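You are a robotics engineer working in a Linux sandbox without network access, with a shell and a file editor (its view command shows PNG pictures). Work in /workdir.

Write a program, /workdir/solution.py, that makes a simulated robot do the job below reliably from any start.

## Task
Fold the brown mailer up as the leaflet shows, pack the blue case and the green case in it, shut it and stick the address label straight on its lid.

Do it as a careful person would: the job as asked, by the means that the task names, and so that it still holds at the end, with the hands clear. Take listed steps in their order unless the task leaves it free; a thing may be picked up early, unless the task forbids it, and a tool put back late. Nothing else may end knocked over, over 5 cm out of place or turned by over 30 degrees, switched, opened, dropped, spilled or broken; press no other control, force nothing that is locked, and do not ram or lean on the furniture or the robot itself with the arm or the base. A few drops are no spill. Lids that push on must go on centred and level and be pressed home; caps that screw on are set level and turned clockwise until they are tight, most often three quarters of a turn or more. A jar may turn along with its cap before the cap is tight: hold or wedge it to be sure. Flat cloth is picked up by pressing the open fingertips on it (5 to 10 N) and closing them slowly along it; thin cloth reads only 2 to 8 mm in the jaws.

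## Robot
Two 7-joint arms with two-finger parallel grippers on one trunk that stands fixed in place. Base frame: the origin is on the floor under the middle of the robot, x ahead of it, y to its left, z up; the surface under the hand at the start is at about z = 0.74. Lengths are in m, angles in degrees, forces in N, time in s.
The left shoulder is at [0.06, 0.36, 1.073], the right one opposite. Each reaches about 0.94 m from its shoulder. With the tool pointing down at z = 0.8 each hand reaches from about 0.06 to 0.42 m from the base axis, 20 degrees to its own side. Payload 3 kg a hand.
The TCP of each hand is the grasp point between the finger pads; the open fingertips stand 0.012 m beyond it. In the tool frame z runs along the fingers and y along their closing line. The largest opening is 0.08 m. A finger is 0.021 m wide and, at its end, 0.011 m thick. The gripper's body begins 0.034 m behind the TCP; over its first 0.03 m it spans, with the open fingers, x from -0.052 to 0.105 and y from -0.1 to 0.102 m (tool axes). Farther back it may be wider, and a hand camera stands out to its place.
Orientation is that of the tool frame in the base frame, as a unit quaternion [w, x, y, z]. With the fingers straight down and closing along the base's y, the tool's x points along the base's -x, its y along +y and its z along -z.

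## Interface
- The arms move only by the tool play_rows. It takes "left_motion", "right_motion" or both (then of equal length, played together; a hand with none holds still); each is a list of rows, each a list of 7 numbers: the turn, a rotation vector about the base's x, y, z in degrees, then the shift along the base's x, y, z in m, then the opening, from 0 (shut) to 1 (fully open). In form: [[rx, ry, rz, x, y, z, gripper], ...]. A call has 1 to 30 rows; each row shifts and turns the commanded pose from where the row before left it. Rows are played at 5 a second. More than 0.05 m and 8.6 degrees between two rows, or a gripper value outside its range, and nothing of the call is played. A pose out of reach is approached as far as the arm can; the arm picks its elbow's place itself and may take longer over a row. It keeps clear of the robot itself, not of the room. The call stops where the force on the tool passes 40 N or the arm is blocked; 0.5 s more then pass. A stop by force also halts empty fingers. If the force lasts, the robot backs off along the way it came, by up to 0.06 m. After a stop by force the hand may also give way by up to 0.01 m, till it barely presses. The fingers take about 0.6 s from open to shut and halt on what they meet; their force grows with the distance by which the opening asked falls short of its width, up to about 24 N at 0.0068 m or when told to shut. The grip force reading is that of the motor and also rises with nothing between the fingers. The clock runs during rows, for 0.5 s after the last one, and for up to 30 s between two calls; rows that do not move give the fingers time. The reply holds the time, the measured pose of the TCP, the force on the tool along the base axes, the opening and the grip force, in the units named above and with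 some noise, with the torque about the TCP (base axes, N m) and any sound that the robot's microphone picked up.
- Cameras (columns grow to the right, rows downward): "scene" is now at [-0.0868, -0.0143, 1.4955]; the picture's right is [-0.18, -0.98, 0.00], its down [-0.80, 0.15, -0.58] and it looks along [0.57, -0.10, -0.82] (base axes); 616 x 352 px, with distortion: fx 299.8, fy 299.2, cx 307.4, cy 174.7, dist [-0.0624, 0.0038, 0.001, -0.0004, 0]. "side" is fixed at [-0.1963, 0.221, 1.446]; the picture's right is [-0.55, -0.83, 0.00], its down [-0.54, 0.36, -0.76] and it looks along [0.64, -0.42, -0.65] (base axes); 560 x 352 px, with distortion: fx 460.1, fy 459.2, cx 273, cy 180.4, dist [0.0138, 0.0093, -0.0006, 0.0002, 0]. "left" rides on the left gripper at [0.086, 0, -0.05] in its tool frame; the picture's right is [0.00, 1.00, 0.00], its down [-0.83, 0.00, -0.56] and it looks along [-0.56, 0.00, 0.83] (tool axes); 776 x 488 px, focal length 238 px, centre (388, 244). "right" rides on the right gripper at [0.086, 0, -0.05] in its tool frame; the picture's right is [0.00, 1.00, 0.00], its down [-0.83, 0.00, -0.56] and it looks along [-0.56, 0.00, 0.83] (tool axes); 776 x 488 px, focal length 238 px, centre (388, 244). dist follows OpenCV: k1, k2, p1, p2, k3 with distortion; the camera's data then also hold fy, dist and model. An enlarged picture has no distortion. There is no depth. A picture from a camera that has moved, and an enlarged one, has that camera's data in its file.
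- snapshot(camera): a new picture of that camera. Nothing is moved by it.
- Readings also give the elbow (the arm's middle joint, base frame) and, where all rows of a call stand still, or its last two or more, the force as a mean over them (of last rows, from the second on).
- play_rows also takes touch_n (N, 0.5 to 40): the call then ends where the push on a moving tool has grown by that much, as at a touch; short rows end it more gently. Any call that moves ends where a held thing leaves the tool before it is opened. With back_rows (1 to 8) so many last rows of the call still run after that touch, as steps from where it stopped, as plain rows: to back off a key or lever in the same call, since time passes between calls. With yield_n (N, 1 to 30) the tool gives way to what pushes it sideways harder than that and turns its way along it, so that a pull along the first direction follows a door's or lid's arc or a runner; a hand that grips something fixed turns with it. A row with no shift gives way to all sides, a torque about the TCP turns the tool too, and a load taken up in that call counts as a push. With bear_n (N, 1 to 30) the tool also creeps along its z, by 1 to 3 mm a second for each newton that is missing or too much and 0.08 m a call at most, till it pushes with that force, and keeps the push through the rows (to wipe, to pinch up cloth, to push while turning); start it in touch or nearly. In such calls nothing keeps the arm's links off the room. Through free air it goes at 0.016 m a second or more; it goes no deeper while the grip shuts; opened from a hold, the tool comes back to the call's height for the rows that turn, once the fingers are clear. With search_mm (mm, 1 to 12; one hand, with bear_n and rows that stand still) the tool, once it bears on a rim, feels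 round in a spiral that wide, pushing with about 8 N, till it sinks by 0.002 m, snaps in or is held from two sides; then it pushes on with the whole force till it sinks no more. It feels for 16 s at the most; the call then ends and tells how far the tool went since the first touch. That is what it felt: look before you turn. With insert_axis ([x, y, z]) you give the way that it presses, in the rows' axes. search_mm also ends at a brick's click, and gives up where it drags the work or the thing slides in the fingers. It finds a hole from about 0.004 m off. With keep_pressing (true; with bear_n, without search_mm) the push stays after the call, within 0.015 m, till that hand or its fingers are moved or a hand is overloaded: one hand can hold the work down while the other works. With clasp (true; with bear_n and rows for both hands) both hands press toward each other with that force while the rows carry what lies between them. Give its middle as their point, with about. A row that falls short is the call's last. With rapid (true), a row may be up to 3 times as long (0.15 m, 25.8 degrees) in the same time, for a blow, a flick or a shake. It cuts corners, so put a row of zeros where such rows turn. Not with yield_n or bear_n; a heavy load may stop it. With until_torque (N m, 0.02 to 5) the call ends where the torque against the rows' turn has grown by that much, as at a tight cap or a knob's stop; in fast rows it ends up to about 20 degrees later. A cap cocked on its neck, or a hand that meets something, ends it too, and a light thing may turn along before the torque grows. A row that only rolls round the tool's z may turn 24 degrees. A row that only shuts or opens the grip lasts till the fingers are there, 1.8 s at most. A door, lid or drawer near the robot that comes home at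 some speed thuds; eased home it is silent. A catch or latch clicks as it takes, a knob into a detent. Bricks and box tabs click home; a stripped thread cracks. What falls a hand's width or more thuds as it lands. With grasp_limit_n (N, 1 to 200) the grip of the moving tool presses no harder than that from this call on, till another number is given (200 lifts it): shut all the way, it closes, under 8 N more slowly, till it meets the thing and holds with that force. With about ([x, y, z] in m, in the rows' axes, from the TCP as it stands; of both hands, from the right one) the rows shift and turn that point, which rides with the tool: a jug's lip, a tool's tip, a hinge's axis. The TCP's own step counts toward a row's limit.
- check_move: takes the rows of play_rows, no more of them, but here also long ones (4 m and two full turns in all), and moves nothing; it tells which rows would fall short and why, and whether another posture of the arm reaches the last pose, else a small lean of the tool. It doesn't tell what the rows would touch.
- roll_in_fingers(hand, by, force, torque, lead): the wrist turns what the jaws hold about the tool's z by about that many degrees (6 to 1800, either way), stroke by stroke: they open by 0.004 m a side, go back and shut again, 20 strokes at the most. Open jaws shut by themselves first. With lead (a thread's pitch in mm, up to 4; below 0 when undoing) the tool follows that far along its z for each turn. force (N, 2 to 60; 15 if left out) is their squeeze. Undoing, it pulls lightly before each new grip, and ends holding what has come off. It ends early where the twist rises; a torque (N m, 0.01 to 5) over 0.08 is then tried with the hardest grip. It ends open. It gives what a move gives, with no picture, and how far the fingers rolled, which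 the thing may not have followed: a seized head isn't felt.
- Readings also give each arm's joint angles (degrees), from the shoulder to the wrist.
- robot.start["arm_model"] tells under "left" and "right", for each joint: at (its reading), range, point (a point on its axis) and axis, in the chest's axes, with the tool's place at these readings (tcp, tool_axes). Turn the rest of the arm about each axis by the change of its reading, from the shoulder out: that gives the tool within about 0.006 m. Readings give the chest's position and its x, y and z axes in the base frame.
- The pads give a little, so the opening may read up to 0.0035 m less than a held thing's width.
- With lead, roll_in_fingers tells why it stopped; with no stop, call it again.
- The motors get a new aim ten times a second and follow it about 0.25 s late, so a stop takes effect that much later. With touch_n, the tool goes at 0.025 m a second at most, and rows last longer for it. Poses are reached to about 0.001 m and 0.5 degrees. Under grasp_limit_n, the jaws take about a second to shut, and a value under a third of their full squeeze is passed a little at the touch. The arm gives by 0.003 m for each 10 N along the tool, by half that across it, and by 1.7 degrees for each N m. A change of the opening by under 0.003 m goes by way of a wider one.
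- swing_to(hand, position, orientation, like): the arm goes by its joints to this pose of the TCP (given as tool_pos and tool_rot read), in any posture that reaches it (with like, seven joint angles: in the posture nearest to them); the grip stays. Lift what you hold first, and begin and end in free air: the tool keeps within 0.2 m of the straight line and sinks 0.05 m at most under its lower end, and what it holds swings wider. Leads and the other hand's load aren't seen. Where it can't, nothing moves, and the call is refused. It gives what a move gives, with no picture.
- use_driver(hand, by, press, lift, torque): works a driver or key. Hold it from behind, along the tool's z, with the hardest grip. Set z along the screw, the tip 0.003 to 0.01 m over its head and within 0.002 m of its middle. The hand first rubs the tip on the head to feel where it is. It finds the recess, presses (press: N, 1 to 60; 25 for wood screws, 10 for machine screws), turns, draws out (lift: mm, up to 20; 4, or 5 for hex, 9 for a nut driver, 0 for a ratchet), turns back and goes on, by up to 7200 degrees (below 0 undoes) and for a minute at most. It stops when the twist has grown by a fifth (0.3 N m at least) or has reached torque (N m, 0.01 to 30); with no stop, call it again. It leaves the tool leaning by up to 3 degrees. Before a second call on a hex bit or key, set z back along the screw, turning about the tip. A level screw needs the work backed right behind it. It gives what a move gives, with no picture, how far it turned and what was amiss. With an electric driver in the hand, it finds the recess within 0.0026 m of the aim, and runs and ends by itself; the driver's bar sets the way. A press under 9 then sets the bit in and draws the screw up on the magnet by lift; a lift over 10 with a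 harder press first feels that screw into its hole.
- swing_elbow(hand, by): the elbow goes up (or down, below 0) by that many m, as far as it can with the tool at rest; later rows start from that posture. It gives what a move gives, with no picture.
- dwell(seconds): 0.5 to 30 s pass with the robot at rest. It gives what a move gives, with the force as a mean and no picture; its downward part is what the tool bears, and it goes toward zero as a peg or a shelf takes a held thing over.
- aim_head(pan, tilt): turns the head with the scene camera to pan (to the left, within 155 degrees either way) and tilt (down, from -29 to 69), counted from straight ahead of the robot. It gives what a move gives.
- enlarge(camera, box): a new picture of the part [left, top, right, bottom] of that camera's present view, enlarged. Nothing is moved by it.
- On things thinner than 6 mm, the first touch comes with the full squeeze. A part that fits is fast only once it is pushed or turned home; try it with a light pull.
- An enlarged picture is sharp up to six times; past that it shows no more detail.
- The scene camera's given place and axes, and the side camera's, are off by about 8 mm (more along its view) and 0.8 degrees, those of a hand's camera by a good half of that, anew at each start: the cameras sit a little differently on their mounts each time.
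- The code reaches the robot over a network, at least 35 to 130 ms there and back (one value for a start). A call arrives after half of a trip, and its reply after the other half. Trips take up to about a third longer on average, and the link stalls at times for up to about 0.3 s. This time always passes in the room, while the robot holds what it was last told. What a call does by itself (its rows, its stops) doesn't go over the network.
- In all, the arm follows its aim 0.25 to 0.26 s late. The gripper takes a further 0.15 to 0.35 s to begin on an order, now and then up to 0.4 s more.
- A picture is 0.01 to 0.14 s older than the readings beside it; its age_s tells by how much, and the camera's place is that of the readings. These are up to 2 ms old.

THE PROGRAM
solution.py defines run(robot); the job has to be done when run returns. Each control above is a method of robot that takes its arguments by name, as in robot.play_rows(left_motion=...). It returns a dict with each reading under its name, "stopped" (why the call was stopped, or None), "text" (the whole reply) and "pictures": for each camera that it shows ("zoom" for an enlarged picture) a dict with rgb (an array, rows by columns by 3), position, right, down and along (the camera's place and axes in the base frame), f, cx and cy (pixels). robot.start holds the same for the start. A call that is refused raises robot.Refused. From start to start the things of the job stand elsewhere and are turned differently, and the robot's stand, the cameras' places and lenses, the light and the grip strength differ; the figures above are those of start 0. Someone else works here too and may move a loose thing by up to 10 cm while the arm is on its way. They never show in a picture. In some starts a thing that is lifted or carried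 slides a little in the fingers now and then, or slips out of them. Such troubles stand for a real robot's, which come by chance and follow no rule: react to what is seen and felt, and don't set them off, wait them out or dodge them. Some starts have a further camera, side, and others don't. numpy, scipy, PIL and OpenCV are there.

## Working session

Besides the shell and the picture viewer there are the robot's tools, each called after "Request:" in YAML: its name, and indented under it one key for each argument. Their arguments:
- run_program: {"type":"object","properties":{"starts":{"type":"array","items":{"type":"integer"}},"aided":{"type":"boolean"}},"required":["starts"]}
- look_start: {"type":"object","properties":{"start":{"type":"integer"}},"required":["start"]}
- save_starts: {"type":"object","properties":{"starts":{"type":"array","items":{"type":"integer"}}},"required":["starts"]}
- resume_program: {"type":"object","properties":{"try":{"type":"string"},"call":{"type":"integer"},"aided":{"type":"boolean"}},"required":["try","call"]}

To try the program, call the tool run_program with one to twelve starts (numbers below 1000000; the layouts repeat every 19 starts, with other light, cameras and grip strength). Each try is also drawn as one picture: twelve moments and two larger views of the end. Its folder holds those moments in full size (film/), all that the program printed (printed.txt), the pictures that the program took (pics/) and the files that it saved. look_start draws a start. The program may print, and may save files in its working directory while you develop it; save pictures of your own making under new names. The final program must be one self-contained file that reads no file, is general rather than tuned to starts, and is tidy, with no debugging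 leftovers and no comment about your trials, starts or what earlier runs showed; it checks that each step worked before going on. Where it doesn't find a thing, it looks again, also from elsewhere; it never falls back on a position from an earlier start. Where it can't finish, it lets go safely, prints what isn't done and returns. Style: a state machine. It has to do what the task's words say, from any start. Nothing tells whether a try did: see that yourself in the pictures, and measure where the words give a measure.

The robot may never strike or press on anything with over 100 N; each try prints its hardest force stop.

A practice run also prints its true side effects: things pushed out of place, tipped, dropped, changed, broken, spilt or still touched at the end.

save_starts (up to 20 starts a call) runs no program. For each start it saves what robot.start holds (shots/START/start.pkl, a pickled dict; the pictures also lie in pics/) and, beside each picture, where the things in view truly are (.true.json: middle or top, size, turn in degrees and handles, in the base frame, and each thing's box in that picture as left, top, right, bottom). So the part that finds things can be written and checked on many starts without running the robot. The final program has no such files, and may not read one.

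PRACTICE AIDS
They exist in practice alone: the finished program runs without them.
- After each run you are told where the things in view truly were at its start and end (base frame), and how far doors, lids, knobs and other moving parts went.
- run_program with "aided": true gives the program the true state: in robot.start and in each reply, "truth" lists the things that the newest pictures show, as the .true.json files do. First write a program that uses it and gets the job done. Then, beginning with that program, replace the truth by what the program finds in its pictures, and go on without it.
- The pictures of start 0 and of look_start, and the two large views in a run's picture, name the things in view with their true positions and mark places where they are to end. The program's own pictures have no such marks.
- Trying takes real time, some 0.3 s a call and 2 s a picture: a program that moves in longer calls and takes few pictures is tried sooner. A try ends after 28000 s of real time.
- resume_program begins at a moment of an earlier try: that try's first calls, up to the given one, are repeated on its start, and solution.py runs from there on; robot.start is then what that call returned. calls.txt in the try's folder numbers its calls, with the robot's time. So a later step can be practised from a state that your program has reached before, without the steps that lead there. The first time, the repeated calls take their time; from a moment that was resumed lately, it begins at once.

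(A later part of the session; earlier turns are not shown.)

```bash
cd /workdir/dev; cat core.py shape.py
```

```text
import re
from dataclasses import dataclass
from enum import Enum
from functools import partial

import cv2
import numpy as np
from scipy.optimize import least_squares
from scipy.spatial.transform import Rotation

MM = 1e-3
UP = np.array([0.0, 0.0, 1.0])
HANDS = ("left", "right")
TABLE = 0.74
FULL_OPENING = 80.0
TIP = 12.0      # mm from the TCP to the fingertips
GIVE = 0.3      # mm by which the arm gives for each newton along the tool
FINGER = 11.0   # mm, thickness of a fingertip


class Trouble(Exception):
    """A step did not go as it should."""


# ---------------------------------------------------------------- geometry

def vec(*values):
    return np.array(values, float)


def unit(v):
    return np.asarray(v, float) / np.linalg.norm(v)


def cos(degrees):
    return np.cos(np.radians(degrees))


def sin(degrees):
    return np.sin(np.radians(degrees))


def wrap(degrees, period=360):
    return (degrees + period / 2) % period - period / 2


def turn(axis, degrees):
    return Rotation.from_rotvec(unit(axis) * degrees, degrees=True).as_matrix()


def turn_between(start, end):
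    return Rotation.from_matrix(end @ start.T).as_rotvec(degrees=True)


@dataclass
class Pose:
    """A hand: its TCP (m), its axes and its opening (mm)."""
    p: np.ndarray
    R: np.ndarray
    width: float

    def shifted(self, by):
        return Pose(self.p + by, self.R, self.width)

    def raised(self, mm):
        return self.shifted(UP * mm * MM)

    def backed(self, mm):
        return self.shifted(-self.R[:, 2] * mm * MM)

    def opened(self, width):
        return Pose(self.p, self.R, width)

    def turned(self, axis, degrees, about):
        R = turn(axis, degrees)
        return Pose(about + R @ (self.p - about), R @ self.R, self.width)


@dataclass
class Site:
    """Axes on the table, in mm. With side = -1, x is mirrored, so one path serves both ends of the mailer."""
    origin: np.ndarray
    yaw: float
    side: int = 1

    def facing(self, side):
        return Site(self.origin, self.yaw, side)

    def vector(self, v):
        return turn(UP, self.yaw) @ (np.asarray(v, float) * [self.side, 1, 1])

    def point(self, at):
        return self.origin + self.vector(at) * MM

    def components(self, v):
        return (turn(UP, self.yaw).T @ v) * [self.side, 1, 1]

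    def local(self, p):
        return self.components(p - self.origin) / MM

    def grip(self, at, along, camera, width, toward=None, by=0.0):
        """The pose with the fingers along `along` and the fingertips' middle at `at`.

        With `toward`, it is the point `by` mm to that side on the closing line that lies at `at`.
        """
        z = unit(self.vector(along))
        y = unit(np.cross(z, self.vector(camera)))
        p = self.point(at) - z * TIP * MM
        if toward is not None:
            p = p - y * np.sign(y @ self.vector(toward)) * by * MM
        return Pose(p, np.column_stack([np.cross(y, z), y, z]), width)


DOWN, FRONT, BACK, INWARD, OUTWARD = vec(0, 0, -1), vec(0, -1, 0), vec(0, 1, 0), vec(-1, 0, 0), vec(1, 0, 0)


def leaning(toward, degrees):
    """The fingers' direction for a hand that leans over to that side."""
    return DOWN * cos(degrees) - unit(toward) * sin(degrees)


# ---------------------------------------------------------------- motion

class Hands:
    """Plays paths of poses and keeps track of what each hand was last told."""

    def __init__(self, robot):
        self.robot = robot
        self.reply = robot.start if "left_tool_pos" in robot.start else robot.dwell(seconds=0.5)
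        self.aim = {hand: self.measured(hand) for hand in HANDS}
        self.arms = {hand: Arm(hand, robot.start["arm_model"][hand], self.reply) for hand in HANDS}
        self.heard = ""

    def measured(self, hand):
        w, x, y, z = self.reply[hand + "_tool_rot"]
        return Pose(np.array(self.reply[hand + "_tool_pos"]), Rotation.from_quat([x, y, z, w]).as_matrix(),
                    self.width(hand))

    def width(self, hand):
        return float(np.clip(self.reply[hand + "_gripper_width"] / MM, 0, FULL_OPENING))

    def force(self, hand):
        return np.array(self.reply[hand + "_force"])

    def torque(self, hand):
        return np.array(self.reply[hand + "_ft_torque"])

    def joints(self, hand):
        return np.radians(self.reply[hand + "_joint angles"])

    def take_over(self, hand):
        self.aim[hand] = self.measured(hand).opened(self.aim[hand].width)

    def steps(self, paths, step, swing):
        """Cuts the hands' paths into equally many steps of at most `step` mm and `swing` degrees."""
        poses = {hand: [self.aim[hand]] for hand in paths}
        for goals in zip(*paths.values()):
            legs = [(done, done[-1], goal, turn_between(done[-1].R, goal.R)) for done, goal in zip(poses.values(), goals)]
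            size = max(max(np.linalg.norm(goal.p - last.p) / MM / step, np.linalg.norm(spin) / swing) for _, last, goal, spin in legs)
            count = max(1, int(np.ceil(size - 1e-6)))
            for done, last, goal, spin in legs:
                done += [Pose(last.p + (goal.p - last.p) * part, Rotation.from_rotvec(spin * part, degrees=True).as_matrix() @ last.R, goal.width)
                         for part in np.arange(1, count + 1) / count]
        return poses

    def play(self, paths, step=45, swing=8, rest=0, patience=4, **options):
        """Plays the hands' paths together. Returns why they were stopped, or None.

        Card that shifts in the fingers stops a call as if it had been dropped; `patience` is how often to go on then.
        """
        poses = {hand: path + path[-1:] * rest for hand, path in self.steps(paths, step, swing).items()}
        for first in range(0, len(next(iter(poses.values()))) - 1, 30):
            parts = {hand: path[first:first + 31] for hand, path in poses.items()}
            rows = {hand + "_motion": [np.r_[turn_between(a.R, b.R), b.p - a.p, np.clip(b.width / FULL_OPENING, 0, 1)].tolist()
                                       for a, b in zip(part, part[1:])] for hand, part in parts.items()}
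            self.reply = self.robot.play_rows(**rows, **options)
            self.heard += self.reply["text"]
            for hand, part in parts.items():
                self.aim[hand] = part[-1].shifted(self.aim[hand].p - part[0].p)
            stopped = self.reply["stopped"]
            if stopped or "out of reach" in self.reply["text"]:
                for hand in HANDS:
                    self.take_over(hand)
                row = re.search(r"in row (\d+)", stopped or "")
                if row and "left the tool" in stopped and patience:
                    return self.play({hand: path[first + int(row[1]):] for hand, path in poses.items()}, patience=patience - 1, **options)
                return stopped or "out of reach"
            for hand in paths if "bear_n" in options else ():
                aim = self.aim[hand]
                axis = vec(*options.get("insert_axis", aim.R[:, 2]))
                crept = (self.measured(hand).p - aim.p - GIVE * MM * self.force(hand)) @ axis
                self.aim[hand] = aim.shifted(axis * crept)
        return None

    def move_both(self, paths, **options):
        """Plays paths that have to run to their end."""
        stopped = self.play(paths, **options)
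        if stopped:
            raise Trouble(f"the {' and '.join(paths)} hand was stopped: {stopped}")

    def move(self, hand, *path, **options):
        self.move_both({hand: path}, **options)

    def swing(self, hand, pose, *later):
        """Goes to a pose by the joints, into a posture from which the hand can go straight on through the later poses."""
        arm, other = self.arms[hand], HANDS[hand == "left"]
        outward, now = vec(0, 1 if hand == "left" else -1, 0), self.joints(hand)
        room = min(-3, arm.wall_gap(now) - 5), min(35, arm.gap(now, self.arms[other], self.joints(other)) - 5)

        def clear(way, gap=room[1]):
            return way is not None and all(arm.wall_gap(q) > room[0] and arm.gap(q, self.arms[other], self.joints(other)) > gap for q in way)

        for _, posture in arm.postures([pose, *later]):
            for aside in (0, 0.07, -0.07, 0.14, -0.14, 0.21):
                goal = pose.shifted(outward * aside)
                level = Pose(goal.p, self.aim[hand].R, self.aim[hand].width)
                last_leg = arm.follow(posture, [goal])
                if not clear(last_leg, 0):
                    continue
                if not clear(np.linspace(now, last_leg[-1], 12)):
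                    first_leg = arm.follow(now, [level])
                    if not clear(first_leg, 0) or not clear(np.linspace(first_leg[-1], last_leg[-1], 12)):
                        continue
                    self.move(hand, level)
                    now = self.joints(hand)
                if self.swing_to(hand, goal, last_leg[-1]):
                    return self.move(hand, pose) if aside else None
        raise Trouble(f"the {hand} hand finds no way to its place")

    def swing_to(self, hand, pose, angles):
        x, y, z, w = Rotation.from_matrix(pose.R).as_quat()
        try:
            self.reply = self.robot.swing_to(hand=hand, position=pose.p.tolist(), orientation=[w, x, y, z], like=np.degrees(angles).tolist())
        except self.robot.Refused:
            return False
        self.aim[hand] = pose.opened(self.aim[hand].width)
        if self.reply["stopped"]:
            self.take_over(hand)
            raise Trouble(f"the {hand} hand was stopped: {self.reply['stopped']}")
        return True


# ---------------------------------------------------------------- the mailer (mm; x along the base, y toward the lid)

CARD = 3.0
HINGE_Z = CARD / 2
WALL_Y = 45.6        # front and back creases
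WALL = 58.0          # height of the walls
RIM_Z = WALL + CARD
EAR_X = 80.0
SIDE_X = 83.2        # creases of the outer side walls
FLAP_X = 204.5       # ends of the side flaps
LID = 87.6
WING_X = 72.0
TUCK_Y = WALL_Y + WALL + LID
TUCK = 50.8
MIDDLE = (0, 30, 0)  # the flat blank needs least room when it turns about this point

LABEL_X = 19.0       # the label's place on the lid
LABEL_THIRD = 22.0   # the label bends at its thirds
FEEDER_Z = 75.0


@dataclass
class Flap:
    """A flap of the flat blank: a point of its crease, where it points and its length."""
    name: str
    crease: np.ndarray
    outward: np.ndarray
    length: float

    def at(self, out, up):
        return self.crease + self.outward * out + UP * up


FRONT_WALL = Flap("front wall", vec(60, -WALL_Y, 0), FRONT, WALL)
TUCK_FLAP = Flap("tuck flap", vec(8, TUCK_Y, 0), BACK, TUCK)
TUCK_EDGE = Flap("tuck flap", vec(32, TUCK_Y, 0), BACK, TUCK)
SIDE_FLAP = Flap("side flap", vec(FLAP_X - 60, 0, 0), OUTWARD, 63)
CASES = ("blue", "green")
```

```bash
cd /workdir/dev; cat fold.py
```

```text
# ---------------------------------------------------------------- the moves of one hand

CRUISE = 240.0  # height of the fingertips on the way
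BITE = 22.0     # how far the fingers reach past a flap's edge
ROOF = 126.0    # bend of the tuck while the lid comes down
SWEEP = ((33, 12), (33, 2), (32, -8), (30, -16), (26, -22), (20, -24), (13, -23), (5, -20), (-4, -18), (-15, -15))
DRAGGED = 0.8   # the share of the fingers' way that a dragged blank follows
TIPPED = 28.0   # bend of the lid when the fingers take it


class Worker:
    """The moves are written for the right hand at the mailer's right end, and mirrored for the left hand."""

    def __init__(self, hands, eyes, hand):
        self.hands, self.eyes, self.hand = hands, eyes, hand
        self.side = 1 if hand == "right" else -1
        self.holding = None

    @property
    def site(self):
        return self.eyes.site.facing(self.side)

    @property
    def aim(self):
        return self.hands.aim[self.hand]

    @property
    def width(self):
        return self.hands.width(self.hand)

    def grip(self, *place):
        return self.site.grip(*place)

    def move(self, *path, **options):
        self.hands.move(self.hand, *path, **options)

    def bear(self, newtons, rest=3, toward=DOWN, **options):
        self.move(self.aim, rest=rest, bear_n=newtons, insert_axis=toward.tolist(), **options)

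    def look(self):
        self.eyes.check_mailer()

    def peek(self, tag):
        pass

    @staticmethod
    def overhead(pose):
        return pose.raised(max(0.0, CRUISE + TIP - (pose.p[2] - TABLE) / MM))

    def rise(self, width):
        top = self.overhead(self.aim)
        self.move(top, top.opened(width))

    def fly_over(self, pose, *later):
        """Goes to the cruising height over a pose, in a posture that suits the later poses too."""
        self.rise(pose.width)
        self.hands.swing(self.hand, self.overhead(pose), pose, *later, self.overhead((pose, *later)[-1]))

    def travel(self, pose, *later):
        self.fly_over(pose, *later)
        self.move(pose)

    def approach(self, pose, *later):
        """Goes straight to a pose if the hand is already turned for it, else by way of the cruising height."""
        if np.linalg.norm(turn_between(self.aim.R, pose.R)) < 8 and np.linalg.norm(self.aim.p - pose.p) < 0.2:
            self.move(pose)
        else:
            self.travel(pose, *later)

    def rest(self):
        """Waits beside the work, with the camera looking at it."""
        self.let_go()
        pose = Site(vec(0.43, -0.34 * self.side, TABLE), -90, self.side).grip((0, 0, 270), DOWN, vec(1, -1, 0), FULL_OPENING)
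        if np.linalg.norm(self.aim.p - pose.p) > 0.01 or np.linalg.norm(turn_between(self.aim.R, pose.R)) > 3:
            self.fly_over(pose)

    def draw_off(self):
        """Loosens the fingers and takes them out of whatever they were doing."""
        self.hands.take_over(self.hand)
        self.holding = None
        loose = self.aim.opened(min(FULL_OPENING, self.width + 8))
        for pose in (loose, loose.backed(50), loose.backed(50).raised(30)):
            self.hands.play({self.hand: [pose]}, step=12, rest=1, grasp_limit_n=200)

    def land(self, pose):
        """Comes down to just over a pose and feels for the surface."""
        self.move(pose.raised(3), step=4, rest=2)
        self.bear(4, rest=5)

    # ---- holding

    HOLDS = {"base": ((70, 50, CARD + 4.4), leaning(OUTWARD, 30), OUTWARD, 76),
             "flap": ((138, 0, CARD + 4.4), leaning(OUTWARD, 30), OUTWARD, 68),
             "wall": ((68, -6, RIM_Z + 7), leaning(OUTWARD, 70) * cos(9) + BACK * sin(9), leaning(OUTWARD, 160), 46),
             "wall's front": ((68, -23, RIM_Z + 7), leaning(OUTWARD, 70) * cos(9) + BACK * sin(9), leaning(OUTWARD, 160), 20),
             "corner": ((69, -34, RIM_Z + 8), leaning(OUTWARD, 74), UP, 0)}

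    def hold(self, part):
        """Pins the mailer down with the fingertips, unless they already do."""
        if self.holding == part and self.hands.force(self.hand)[2] > 12:
            return
        place, again = self.HOLDS[part], self.holding == part
        self.let_go()
        if not again:
            self.fly_over(self.grip(*place))
            self.look()
            self.move(self.overhead(self.grip(*place).backed(40)))
        self.move(self.grip(*place).raised(16).backed(40))
        self.look()
        self.move(self.grip(*place).raised(16))
        self.holding = part
        self.land(self.grip(*place))
        self.bear(12, rest=2)
        self.bear(24, rest=4, keep_pressing=True)

    def hold_back_wall(self):
        """Pinches the end of the back wall and keeps it upright."""
        def jaws(angle, width, x=-11):
            pose = self.grip((EAR_X + x, WALL_Y, 40), leaning(OUTWARD, 67), UP, width)
            return pose.turned(self.eyes.site.vector(OUTWARD), angle - 90, self.site.point((0, WALL_Y, HINGE_Z)))

        if self.holding == "back wall":
            return
        self.let_go()
        self.travel(jaws(85, 56, 50).backed(20), jaws(85, 0))
        self.look()
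        angle = np.clip(self.eyes.angles["back wall"], 82, 88)
        self.move(jaws(angle, 56, 50), jaws(angle, 56), step=15)
        self.holding = "back wall"
        self.pinch("back wall")
        self.move(jaws(88, 0), step=3, swing=3, rest=1)

    def let_go(self):
        part, self.holding = self.holding, None
        if part == "back wall":
            self.move(self.aim.opened(36), rest=1)
            self.move(self.aim.backed(90))
        elif part:
            self.move(self.aim.raised(20), self.aim.raised(20).backed(40))

    def draw(self, goal):
        """Presses both fingertips on the flat side flap and draws the mailer to that site."""
        def tips(site, z=CARD):
            return site.facing(self.side).grip((168, 0, z), DOWN, OUTWARD, 54)

        self.travel(tips(self.site, 90), tips(self.site), tips(goal))
        self.look()
        self.move(tips(self.site, 20), step=25)
        self.land(tips(self.site))
        self.bear(9)
        start, end = tips(self.site), tips(goal)
        self.hands.play({self.hand: [Pose(self.aim.p + (end.p - start.p) / DRAGGED, end.R, end.width)]}, step=3, swing=1, bear_n=9)
        self.move(self.aim.raised(90))
        self.look()

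    # ---- front and back walls

    def raise_flap(self, flap, newtons, pad):
        """Stands a flat flap up by its edge, so that it stays half raised; with one `pad`, or else with the shut fingers' side."""
        length, along_y = flap.length, flap.outward[1] != 0

        def beside():
            if pad:
                return self.grip(flap.at(length + 7, 1), leaning(flap.outward, 4), OUTWARD if along_y else FRONT, 60, flap.outward, 30)
            return self.grip(flap.at(length + 15, 0), leaning(flap.outward, -1), -flap.outward, 0)

        self.travel(beside().raised(40), beside(), beside().raised(length).shifted(self.site.vector(-flap.outward) * length * MM))
        self.look()
        self.move(beside().raised(17))
        self.land(beside())
        inward, support = self.site.vector(-flap.outward), self.hands.force(self.hand)[2]
        self.move(self.aim.raised(GIVE * support + 0.5) if support > 2 else beside().raised(-2), rest=1)
        for _ in range(4):
            before = self.hands.measured(self.hand).p
            self.bear(3.5, rest=6, toward=inward)
            if (self.hands.measured(self.hand).p - before) @ inward < 1.2 * MM:
                break
        if support > 2:
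            self.bear(4)
        self.bear(newtons, rest=4, toward=inward)
        start = self.aim

        def arc(angle, beyond=0.0):
            radius = length + beyond
            return start.raised(radius * sin(angle)).shifted(inward * (length - radius * cos(angle)) * MM)

        self.move(*[arc(angle) for angle in (0.5, 1.2, 2.2, 3.5, 5, 7, 9, 11, 13, 16, 19, 22, 25, 28)], bear_n=newtons, insert_axis=inward.tolist())
        crept = (self.aim.p - arc(28).p) @ inward / MM
        if crept > 12:
            raise Trouble(f"the {flap.name} slipped off the finger")
        start = start.shifted(inward * crept * MM)
        self.move(*[arc(*stage) for stage in ((36, -0.5), (44, -1.5), (52, -2.5), (62, -3.5), (72, -4), (84, -4))], step=6)
        self.move(arc(70, 2), arc(55, 10), arc(55, 10).raised(15), step=20)

    def pinch_tuck(self, *later):
        """Stands the half-raised tuck up with one pad and pinches it."""
        def pad(out, up, width=60):
            return self.grip(TUCK_FLAP.at(out, up + 1.5), leaning(OUTWARD, 10), OUTWARD, width, BACK, width / 2)

        self.travel(pad(TUCK + 6, 70), pad(TUCK + 6, 4), *later)
        self.look()
        self.move(pad(TUCK + 6, 20))
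        self.move(pad(TUCK + 6, 4), pad(TUCK - 2, 4), step=5)
        self.move(*[pad(TUCK * cos(a) - 1, TUCK * sin(a) - low) for a, low in ((26, 14), (34, 14), (42, 14), (50, 15), (60, 18))], step=5)
        self.move(*[pad(out, TUCK - BITE, width) for out, width in ((17, 52), (13, 44), (9, 36), (6, 28), (4, 20), (3, 12), (1, 2))], step=6)
        self.pinch("tuck flap")

    def pinch(self, name):
        self.move(self.aim.opened(0), rest=1)
        if not 0.5 < self.width < 5:
            raise Trouble(f"the {name} is not between the fingers")

    def draw_back_wall(self):
        """Draws lid and back wall over the base by the tuck, so that the wall stays standing."""
        def drawn(angle, radius=WALL + LID + 1):
            lean, reach = np.interp(angle, [70, 155], [0, 10]), TUCK - BITE - HINGE_Z
            return self.grip((TUCK_FLAP.crease[0], WALL_Y + radius * cos(angle) - reach * sin(lean), HINGE_Z + radius * sin(angle) + reach * cos(lean)),
                             turn(OUTWARD, lean) @ leaning(OUTWARD, 10), OUTWARD, 0)

        self.pinch_tuck(drawn(80), drawn(150), drawn(84))
        self.move(*[drawn(a) for a in range(10, 151, 10)], step=20, rest=1)
        self.move(*[drawn(a, WALL + LID) for a in (135, 120, 100, 84)], step=30)
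        self.move(self.aim.opened(40), rest=1)
        self.move(self.aim.raised(45))

    def outside(self, end, out, up, x=32):
        """The fingers' sides that far outside the crease of the back wall (`end` is 1) or of the front wall (-1)."""
        lean = np.interp(out, [-12, 2], [8, 22]) if end > 0 else 8
        return self.grip((x, end * (WALL_Y + 9 + out), up), leaning(BACK * end, lean), BACK * end, 10)

    def on_wall(self, end, angle, radius=42, x=32):
        return self.outside(end, radius * cos(angle) + HINGE_Z * sin(angle), HINGE_Z + radius * sin(angle) - HINGE_Z * cos(angle), x)

    def crease_wall(self, end):
        """Pushes the front or back wall far over the base, so that it springs back nearly upright."""
        away = self.outside(end, *((90, 45) if end > 0 else (62, 50)))
        self.travel(away, self.on_wall(end, 149, 52), away)
        self.look()
        way = ((40, 38),) if end > 0 else ((62, 22), (58, 10), (50, 13), (44, 21), (36, 28), (26, 35))
        self.move(*[self.outside(end, *at) for at in way + ((14, 42),)], step=10)
        self.move(*[self.on_wall(end, *at) for at in ((90, 47), (105, 50), (120, 52), (135, 53), (143, 53), (149, 53))], step=8, rest=2)
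        self.bear(15)
        self.bear(30, rest=8)
        self.move(*[self.on_wall(end, a, 52) for a in (140, 120, 100, 80)], self.outside(end, 30, 50), away, step=20)

    def square_front_wall(self):
        """Pushes the front wall upright with the shut fingers, till its ear is caught under the other end's rolled wall."""
        def pad(out):
            return self.grip((-25, -WALL_Y - HINGE_Z - out, 46), leaning(FRONT, 15), OUTWARD, 0, BACK, FINGER)

        self.travel(pad(32).raised(30), pad(0))
        self.look()
        self.move(pad(32), pad(46 * cos(self.eyes.angles["front wall"]) + 2), step=10)
        for newtons in (5, 10, 16):
            self.bear(newtons, rest=10, toward=self.site.vector(BACK))
            self.peek(f"square {newtons}")
        self.move(pad(32), pad(32).raised(30), step=15)

    # ---- ears and side walls

    def at_ear(self, end, x, y, width, inner=False):
        """The jaws, or the `inner` finger, that far outside an ear's crease. `end` is 1 at the back, -1 at the front."""
        return self.grip((EAR_X + x, end * (WALL_Y + 6 + y), 36), leaning(OUTWARD, 67), UP, width, FRONT * end, inner * (width + FINGER) / 2)

    def fold_ear(self, end):
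        """Sweeps an ear round with one finger, then squeezes it against its wall."""
        jaws, finger = partial(self.at_ear, end), partial(self.at_ear, end, width=46, inner=True)
        self.approach(jaws(33, -WALL_Y, 46).backed(45), finger(33, 32), jaws(-15, 0, 46))
        self.move(finger(33, 32).backed(45))
        self.look()
        self.move(finger(33, 32))
        self.move(*[finger(*at) for at in SWEEP], step=7)
        self.move(*[jaws(-15, y, width) for y, width in ((6, 32), (1, 22), (-2, 14), (-3, 9))], rest=4)
        self.move(*[jaws(*at) for at in ((-15, -6, 26), (-13, -10, 42), (-6, -12, 52), (10, -12, 52))], step=6)
        self.move(self.aim.backed(65))

    def roll_side(self):
        """Rolls a half-raised side flap over the ears with one finger and presses its tab home. Tells whether it clicked."""
        def finger(x, z, width, lean):
            """While it is high, the hand also leans forward to pass the lid's wing."""
            bow = turn(OUTWARD, np.interp(z, [23, 60], [0, 7]))
            return self.grip((x, -10, z), bow @ leaning(OUTWARD, lean), bow @ FRONT, width, INWARD, width / 2 + FINGER)

        def behind(outer, bend, width, lean):
            """The inner finger behind the inner wall, 16 mm from its edge."""
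            inner = outer + bend
            edge = vec(SIDE_X, HINGE_Z) + HINGE_Z * vec(sin(inner), -cos(inner))
            edge += sum(length * vec(cos(a), sin(a)) for length, a in ((WALL, outer), (6.7, outer + bend / 2), (59.5, inner)))
            return finger(*edge - 16 * vec(cos(inner), sin(inner)), width, lean)

        upright = behind(65, 78, 74, 26)
        if self.eyes.angles[f"{self.hand} outer wall"] > 30:
            self.travel(upright.raised(40), upright, finger(32, 23, 44, 0))
            self.look()
            self.move(behind(65, 78, 74, 26), step=15)
        else:
            self.travel(finger(208, 80, 0, 8), finger(208, 13, 0, 8), upright, finger(32, 23, 44, 0))
            self.look()
            self.move(finger(208, 25, 0, 8), step=25)
            self.move(*[finger(x, z, 0, lean) for x, z, lean in ((208, 13, 8), (199, 13, 11), (193, 19, 14), (186, 27, 16), (177, 34, 17), (166, 40, 17))], step=8)
            self.move(*[behind(*stage) for stage in ((6, 66, 0, 22), (18, 66, 0, 22), (30, 66, 0, 22), (40, 68, 20, 25), (52, 72, 50, 25), (65, 78, 74, 26))], step=12)
        self.move(*[behind(*stage) for stage in ((75, 82, 76, 27), (82, 86, 74, 28), (85, 89, 64, 28), (87, 92, 55, 27), (88, 95, 50, 25))], step=7)
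        self.peek("over")
        self.move(*[finger(*stage) for stage in ((33, 50, 46, 19), (33, 40, 44, 12), (32, 30, 44, 5), (32, 23, 44, 0))], step=5)
        return self.latch_side()

    def latch_side(self):
        """Squeezes the two side walls together while the palm presses on them."""
        def jaws(x, z, width):
            return self.grip((x, -10, z), DOWN, FRONT, width)

        before = len(self.hands.heard)
        self.move(*[jaws(x, 23, width) for x, width in ((68, 38), (72, 31), (75, 24), (78, 17), (79, 13))])
        for squeeze, palm in ((3, 16), (6, 27), (3, 27)):
            self.move(jaws(80, 23, 0), rest=1)
            self.peek("shut")
            self.move(self.aim, rest=4, grasp_limit_n=squeeze)
            self.move(jaws(80, 18, 0), step=2)
            self.bear(10, rest=6)
            self.bear(palm, rest=5)
            self.move(self.aim.opened(15), rest=2, grasp_limit_n=200)
            self.move(jaws(80, 23, 15))
            if "click" in self.hands.heard[before:]:
                break
        self.move(jaws(76, 23, 36), rest=1)
        self.move(jaws(66, 30, 60), jaws(62, 55, 70), jaws(62, 80, 70), step=10)
        return "click" in self.hands.heard[before:]

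    # ---- cases

    def take_case(self, find, offset, *later):
        """Grips a case that far from its middle and lifts it. `find` looks for it and gives its site."""
        def jaws(case, z, width=72):
            return case.grip((offset, 0, z), DOWN, OUTWARD, width)

        self.fly_over(jaws(find(), 0), *later)
        self.move(self.overhead(jaws(find(), 0)))
        self.move(jaws(find(), 110))
        case = find()
        self.move(jaws(case, 110), jaws(case, 30))
        self.move(jaws(case, 6), step=10)
        self.move(jaws(case, 6, 0), rest=2)
        self.move(self.aim.raised(40), step=10, patience=0)
        self.check_case()

    def check_case(self):
        if not 46 < self.width < 56:
            raise Trouble("the case is not between the fingers")

    def carry(self, *path, step=25):
        self.move(*path, step=step, patience=0)
        self.check_case()

    def park_case(self, place, offset):
        def jaws(z, width=0):
            return place.grip((offset, 0, z), DOWN, OUTWARD, width)

        self.carry(self.aim.raised(20), jaws(66), jaws(18))
        self.move(jaws(7), step=4, patience=0)
        self.move(jaws(7, 72), rest=1)
        self.move(jaws(110, 72))

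    def pack_case(self, dip, y):
        """Dips the held case into the box, free end first; the hand's body nudges the lid back."""
        def jaws(y, z, width=0, dip=dip):
            return self.grip((28, y, z), turn(OUTWARD, 10) @ leaning(OUTWARD, dip), OUTWARD, width)

        self.carry(self.aim.raised(90), jaws(-60, 130, dip=0).shifted(self.site.vector(OUTWARD) * 0.17), jaws(-60, 130, dip=0))
        self.look()
        self.carry(jaws(-55, 84, dip=0))
        self.carry(jaws(y, 80, dip=0), jaws(y, 70), step=8)
        self.move(jaws(y, 54), step=4, patience=0)
        self.move(jaws(y, 54, 57), rest=2)
        self.move(jaws(y, 76, 57), jaws(-55, 84, 57), jaws(-55, 130, 57), step=15)

    # ---- lid

    def fold_wing(self):
        """Sweeps a wing of the lid round with one finger, then squeezes it flat on the lid."""
        along = leaning(OUTWARD, 67)

        def finger(x, y):
            return self.grip((WING_X + x, y, 104), along, UP, 56, FRONT, (56 + FINGER) / 2)

        def jaws(x, y, width):
            return self.grip((WING_X + x, y, 104), along, UP, width)

        def start():
            back, lid = self.eyes.slopes()
            return finger(35, WALL_Y + WALL * cos(back) + 50 * cos(lid) + 24)

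        self.approach(start().backed(45))
        self.look()
        self.move(start())
        self.move(*[finger(*at) for at in ((35, 50), (35, 30), (34, 12), (30, 0))], step=9)
        self.move(*[finger(*at) for at in ((20, -4), (8, -2), (-8, 4), (-19, 14), (-26, 22))], step=7)
        self.move(*[jaws(-26, y, width) for y, width in ((50, 42), (47, 28), (45, 14), (45, 0))], rest=3)
        self.move(*[jaws(*at) for at in ((-26, 42, 26), (-22, 38, 48), (-10, 32, 70), (10, 32, 76))], step=6)
        self.move(self.aim.backed(65))

    def crease_tuck(self):
        """Pinches the tuck of the open lid and bends it forward about its crease."""
        def jaws(slope, lean, width=0):
            reach = TUCK - BITE
            return self.grip((36, WALL_Y + (WALL + LID) * cos(slope) - reach * sin(lean), HINGE_Z + (WALL + LID) * sin(slope) + reach * cos(lean)),
                             leaning(FRONT, lean), OUTWARD, width)

        def slope():
            back, lid = self.eyes.slopes()
            return (WALL * back + LID * lid) / (WALL + LID)

        self.travel(jaws(slope(), 0, 80).raised(50), jaws(56, 66), jaws(78, 38))
        self.look()
        self.move(jaws(slope(), 0, 80).raised(50), jaws(slope(), 0, 80), step=20)
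        self.pinch("tuck flap")
        taut = dict(bear_n=3, insert_axis=self.site.vector((0, cos(62), sin(62))).tolist())
        self.move(*[jaws(*stage) for stage in zip(np.linspace(slope(), 56, 10), np.linspace(0, 66, 10))], swing=4, **taut)
        self.move(jaws(64, 48), jaws(74, 40), jaws(78, 38))
        self.move(jaws(78, 38, 36), rest=1)
        self.move(self.aim.backed(45))

    def roof(self, back, lid, tuck, lean=None, rear=False):
        """The pose with one fingertip on the lid and one on the tuck; `back` and `lid` are the slopes of back wall and lid.

        With `lean`, only one of them touches.
        """
        def along(angle):
            return vec(0, cos(angle), sin(angle))

        ridge = vec(36, WALL_Y, HINGE_Z) + WALL * along(back) + LID * along(lid)
        behind = ridge - 28 * along(lid) + HINGE_Z * along(lid - 90)
        before = ridge + 33 * along(lid + tuck) + HINGE_Z * along(lid + tuck - 90)
        if lean is not None:
            return self.grip(behind if rear else before, leaning(FRONT, lean), OUTWARD, 52, BACK if rear else FRONT, 26)
        return self.grip((behind + before) / 2, np.cross(behind - before, OUTWARD), OUTWARD, np.linalg.norm(behind - before))

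    def tip_lid(self):
        """Pushes the lid forward by its tuck and bends the tuck in, till both lie between the fingertips."""
        self.travel(self.roof(85, 90, 45, -25).raised(70), self.roof(85, 115, 110), self.roof(85, 155, ROOF), self.roof(85, 178, 90, -12, True))
        self.look()
        (back, lid), tuck = self.eyes.slopes(), self.eyes.angles["tuck flap"]
        start, tipped = self.roof(back, lid - 8, tuck, -25), back + TIPPED
        self.move(start.raised(45), start.raised(8))
        self.move(*[self.roof(back, *stage) for stage in ((lid - 2, tuck, -25), (tipped - 8, tuck + 8, -25), (tipped - 2, tuck + 18, -22))], step=7)
        self.move(*[self.roof(back, tipped, *stage) for stage in ((76, -16), (87, -8), (97, 0), (107, 4))], step=5, swing=4)
        self.move(self.roof(back, tipped, 110), self.roof(back, tipped + 3, ROOF), rest=2)
        return back

    def tuck_in(self, back):
        """Takes the lid down till the tuck is behind the front wall, then presses it home."""
        self.move(*[self.roof(back, lid, ROOF) for lid in np.linspace(back + TIPPED + 3, 144, 8)], step=5, swing=3)
        self.move(*[self.roof(back, lid, ROOF) for lid in (150, 155)], step=4, swing=3)
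        self.peek("down")
        self.move(*[self.roof(back, lid, 90, lean, True) for lid, lean in ((158, 30), (162, 18))], step=4, swing=3)
        self.peek("freed")
        self.move(*[self.roof(back, lid, 90, lean, True) for lid, lean in ((168, 3), (173, -6), (178, -12))], step=4, swing=3)
        self.peek("home")
        self.bear(8, rest=8)
        self.peek("pressed")
        self.move(self.aim.raised(15), step=4)
        self.move(self.aim.raised(60))

    # ---- label

    @staticmethod
    def pad_at(site, y, z, beyond, pitch, skew, width):
        """The pose in which the point `beyond` mm past the near fingertip lies at (0, y, z); `skew` swings the hand to the left."""
        across, down = vec(0, sin(pitch), cos(pitch)), vec(0, cos(pitch), -sin(pitch))
        return site.grip(vec(0, y, z) - beyond * down, turn(across, -skew) @ down, INWARD, width, -across, width / 2)

    def take_label(self, find):
        """Bends the label's free end up with one pad, pinches it and peels it off. Returns the hand's skew."""
        arm = self.hands.arms[self.hand]

        def lifted(label, skew, angle=0, width=60):
            return self.pad_at(label, -LABEL_THIRD * (0.5 + cos(angle)), FEEDER_Z + LABEL_THIRD * sin(angle), -15, 60, skew, width)

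        def beside(label, skew):
            return lifted(label, skew).shifted(lifted(label, skew, 0, 44).p - lifted(label, skew).p)

        def way(skew):
            return [beside(label, skew).backed(30).raised(45), beside(label, skew), lifted(label, skew).raised(90)]

        label = find()
        skew = min((0, 10, 20, 30, 40), key=lambda skew: arm.effort(way(skew)) + arm.effort(self.label_way(skew)) + skew / 100)
        self.rise(60)
        self.hands.swing(self.hand, *way(skew))
        self.move(beside(find(), skew).backed(30).raised(10))
        label = find()
        self.move(beside(label, skew).backed(25), beside(label, skew), step=8, rest=1)
        for angle, width in ((0, 44), (20, 30), (40, 16), (60, 0)):
            self.move(lifted(label, skew, angle, width), rest=1, patience=0)
        self.move(*[self.aim.shifted(label.vector(by) * MM) for by in ((0, 4, 22), (0, 10, 60))], step=5, patience=0)
        return skew

    def over_lid(self, skew, height, pitch=60, width=0):
        """The pose in which the held label's bend is that high over its place on the lid."""
        return self.pad_at(Site(self.site.point((LABEL_X, 0, 0)), self.site.yaw), -LABEL_THIRD / 2, RIM_Z + height, 7, pitch, skew, width)

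    def label_way(self, skew):
        return [self.over_lid(skew, *stage) for stage in ((110, 60), (25, 60), (14, 110), (180, 110))]

    def lay_label(self, skew):
        """Lays the label's far end on the lid, pins it with one finger and draws the other off the glue."""
        bend_at = partial(self.over_lid, skew)
        self.move(self.aim.shifted(vec(0, 0.04, 0.03)), patience=0)
        self.hands.swing(self.hand, *self.label_way(skew))
        self.look()
        self.move(bend_at(110), bend_at(60), step=15, patience=0)
        self.look()
        self.move(bend_at(48), bend_at(25), bend_at(16, 72), bend_at(14, 90), bend_at(14, 110), step=5, swing=5, patience=0)
        self.move(bend_at(14, 110, 22), rest=2)
        self.bear(3, rest=8)
        self.bear(9, rest=4)
        away = -self.site.vector((0, sin(110), cos(110))) * MM
        for width in (30, 38, 48, 60):
            self.move(self.aim.shifted(away * (width - self.aim.width) / 2).opened(width), rest=2, bear_n=9, insert_axis=DOWN.tolist())
        self.move(self.aim.raised(40), step=5)

    def press_label(self, label):
        """Presses the label down all over with the shut fingertips."""
        for y in (0, -LABEL_THIRD, LABEL_THIRD):
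            for x in (-12, 12):
                pose = label.grip((x, y, RIM_Z), DOWN, OUTWARD, 0)
                self.approach(pose.raised(25))
                self.land(pose)
                self.bear(10)
                self.move(pose.raised(25))
        self.move(self.aim.raised(60))


def drag(hands, eyes, places, shift, by):
    """Presses shut fingertips on the blank at these places from its middle, and shifts and turns them about it."""
    middle = eyes.site.point(MIDDLE)
    poses = {worker.hand: Site(middle + place, 0).grip((0, 0, CARD), DOWN, vec(0, -worker.side, 0), 0) for worker, place in places.items()}
    for worker in places:
        worker.approach(poses[worker.hand].raised(90))
    eyes.check_mailer()
    if np.linalg.norm(eyes.site.point(MIDDLE) - middle) > 20 * MM:
        return
    hands.move_both({hand: [pose.raised(16)] for hand, pose in poses.items()}, step=25)
    hands.move_both({hand: [pose.raised(3)] for hand, pose in poses.items()}, step=4, rest=2)
    hands.move_both({hand: [hands.aim[hand]] for hand in poses}, rest=5, bear_n=4)
    hands.play({worker.hand: [worker.aim.shifted(shift * part + turn(UP, by * part) @ place - place) for part in np.linspace(0, 1, 9)]
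                for worker, place in places.items()}, step=3, bear_n=8)
    hands.move_both({hand: [hands.aim[hand].raised(90)] for hand in poses})
    eyes.check_mailer()
```

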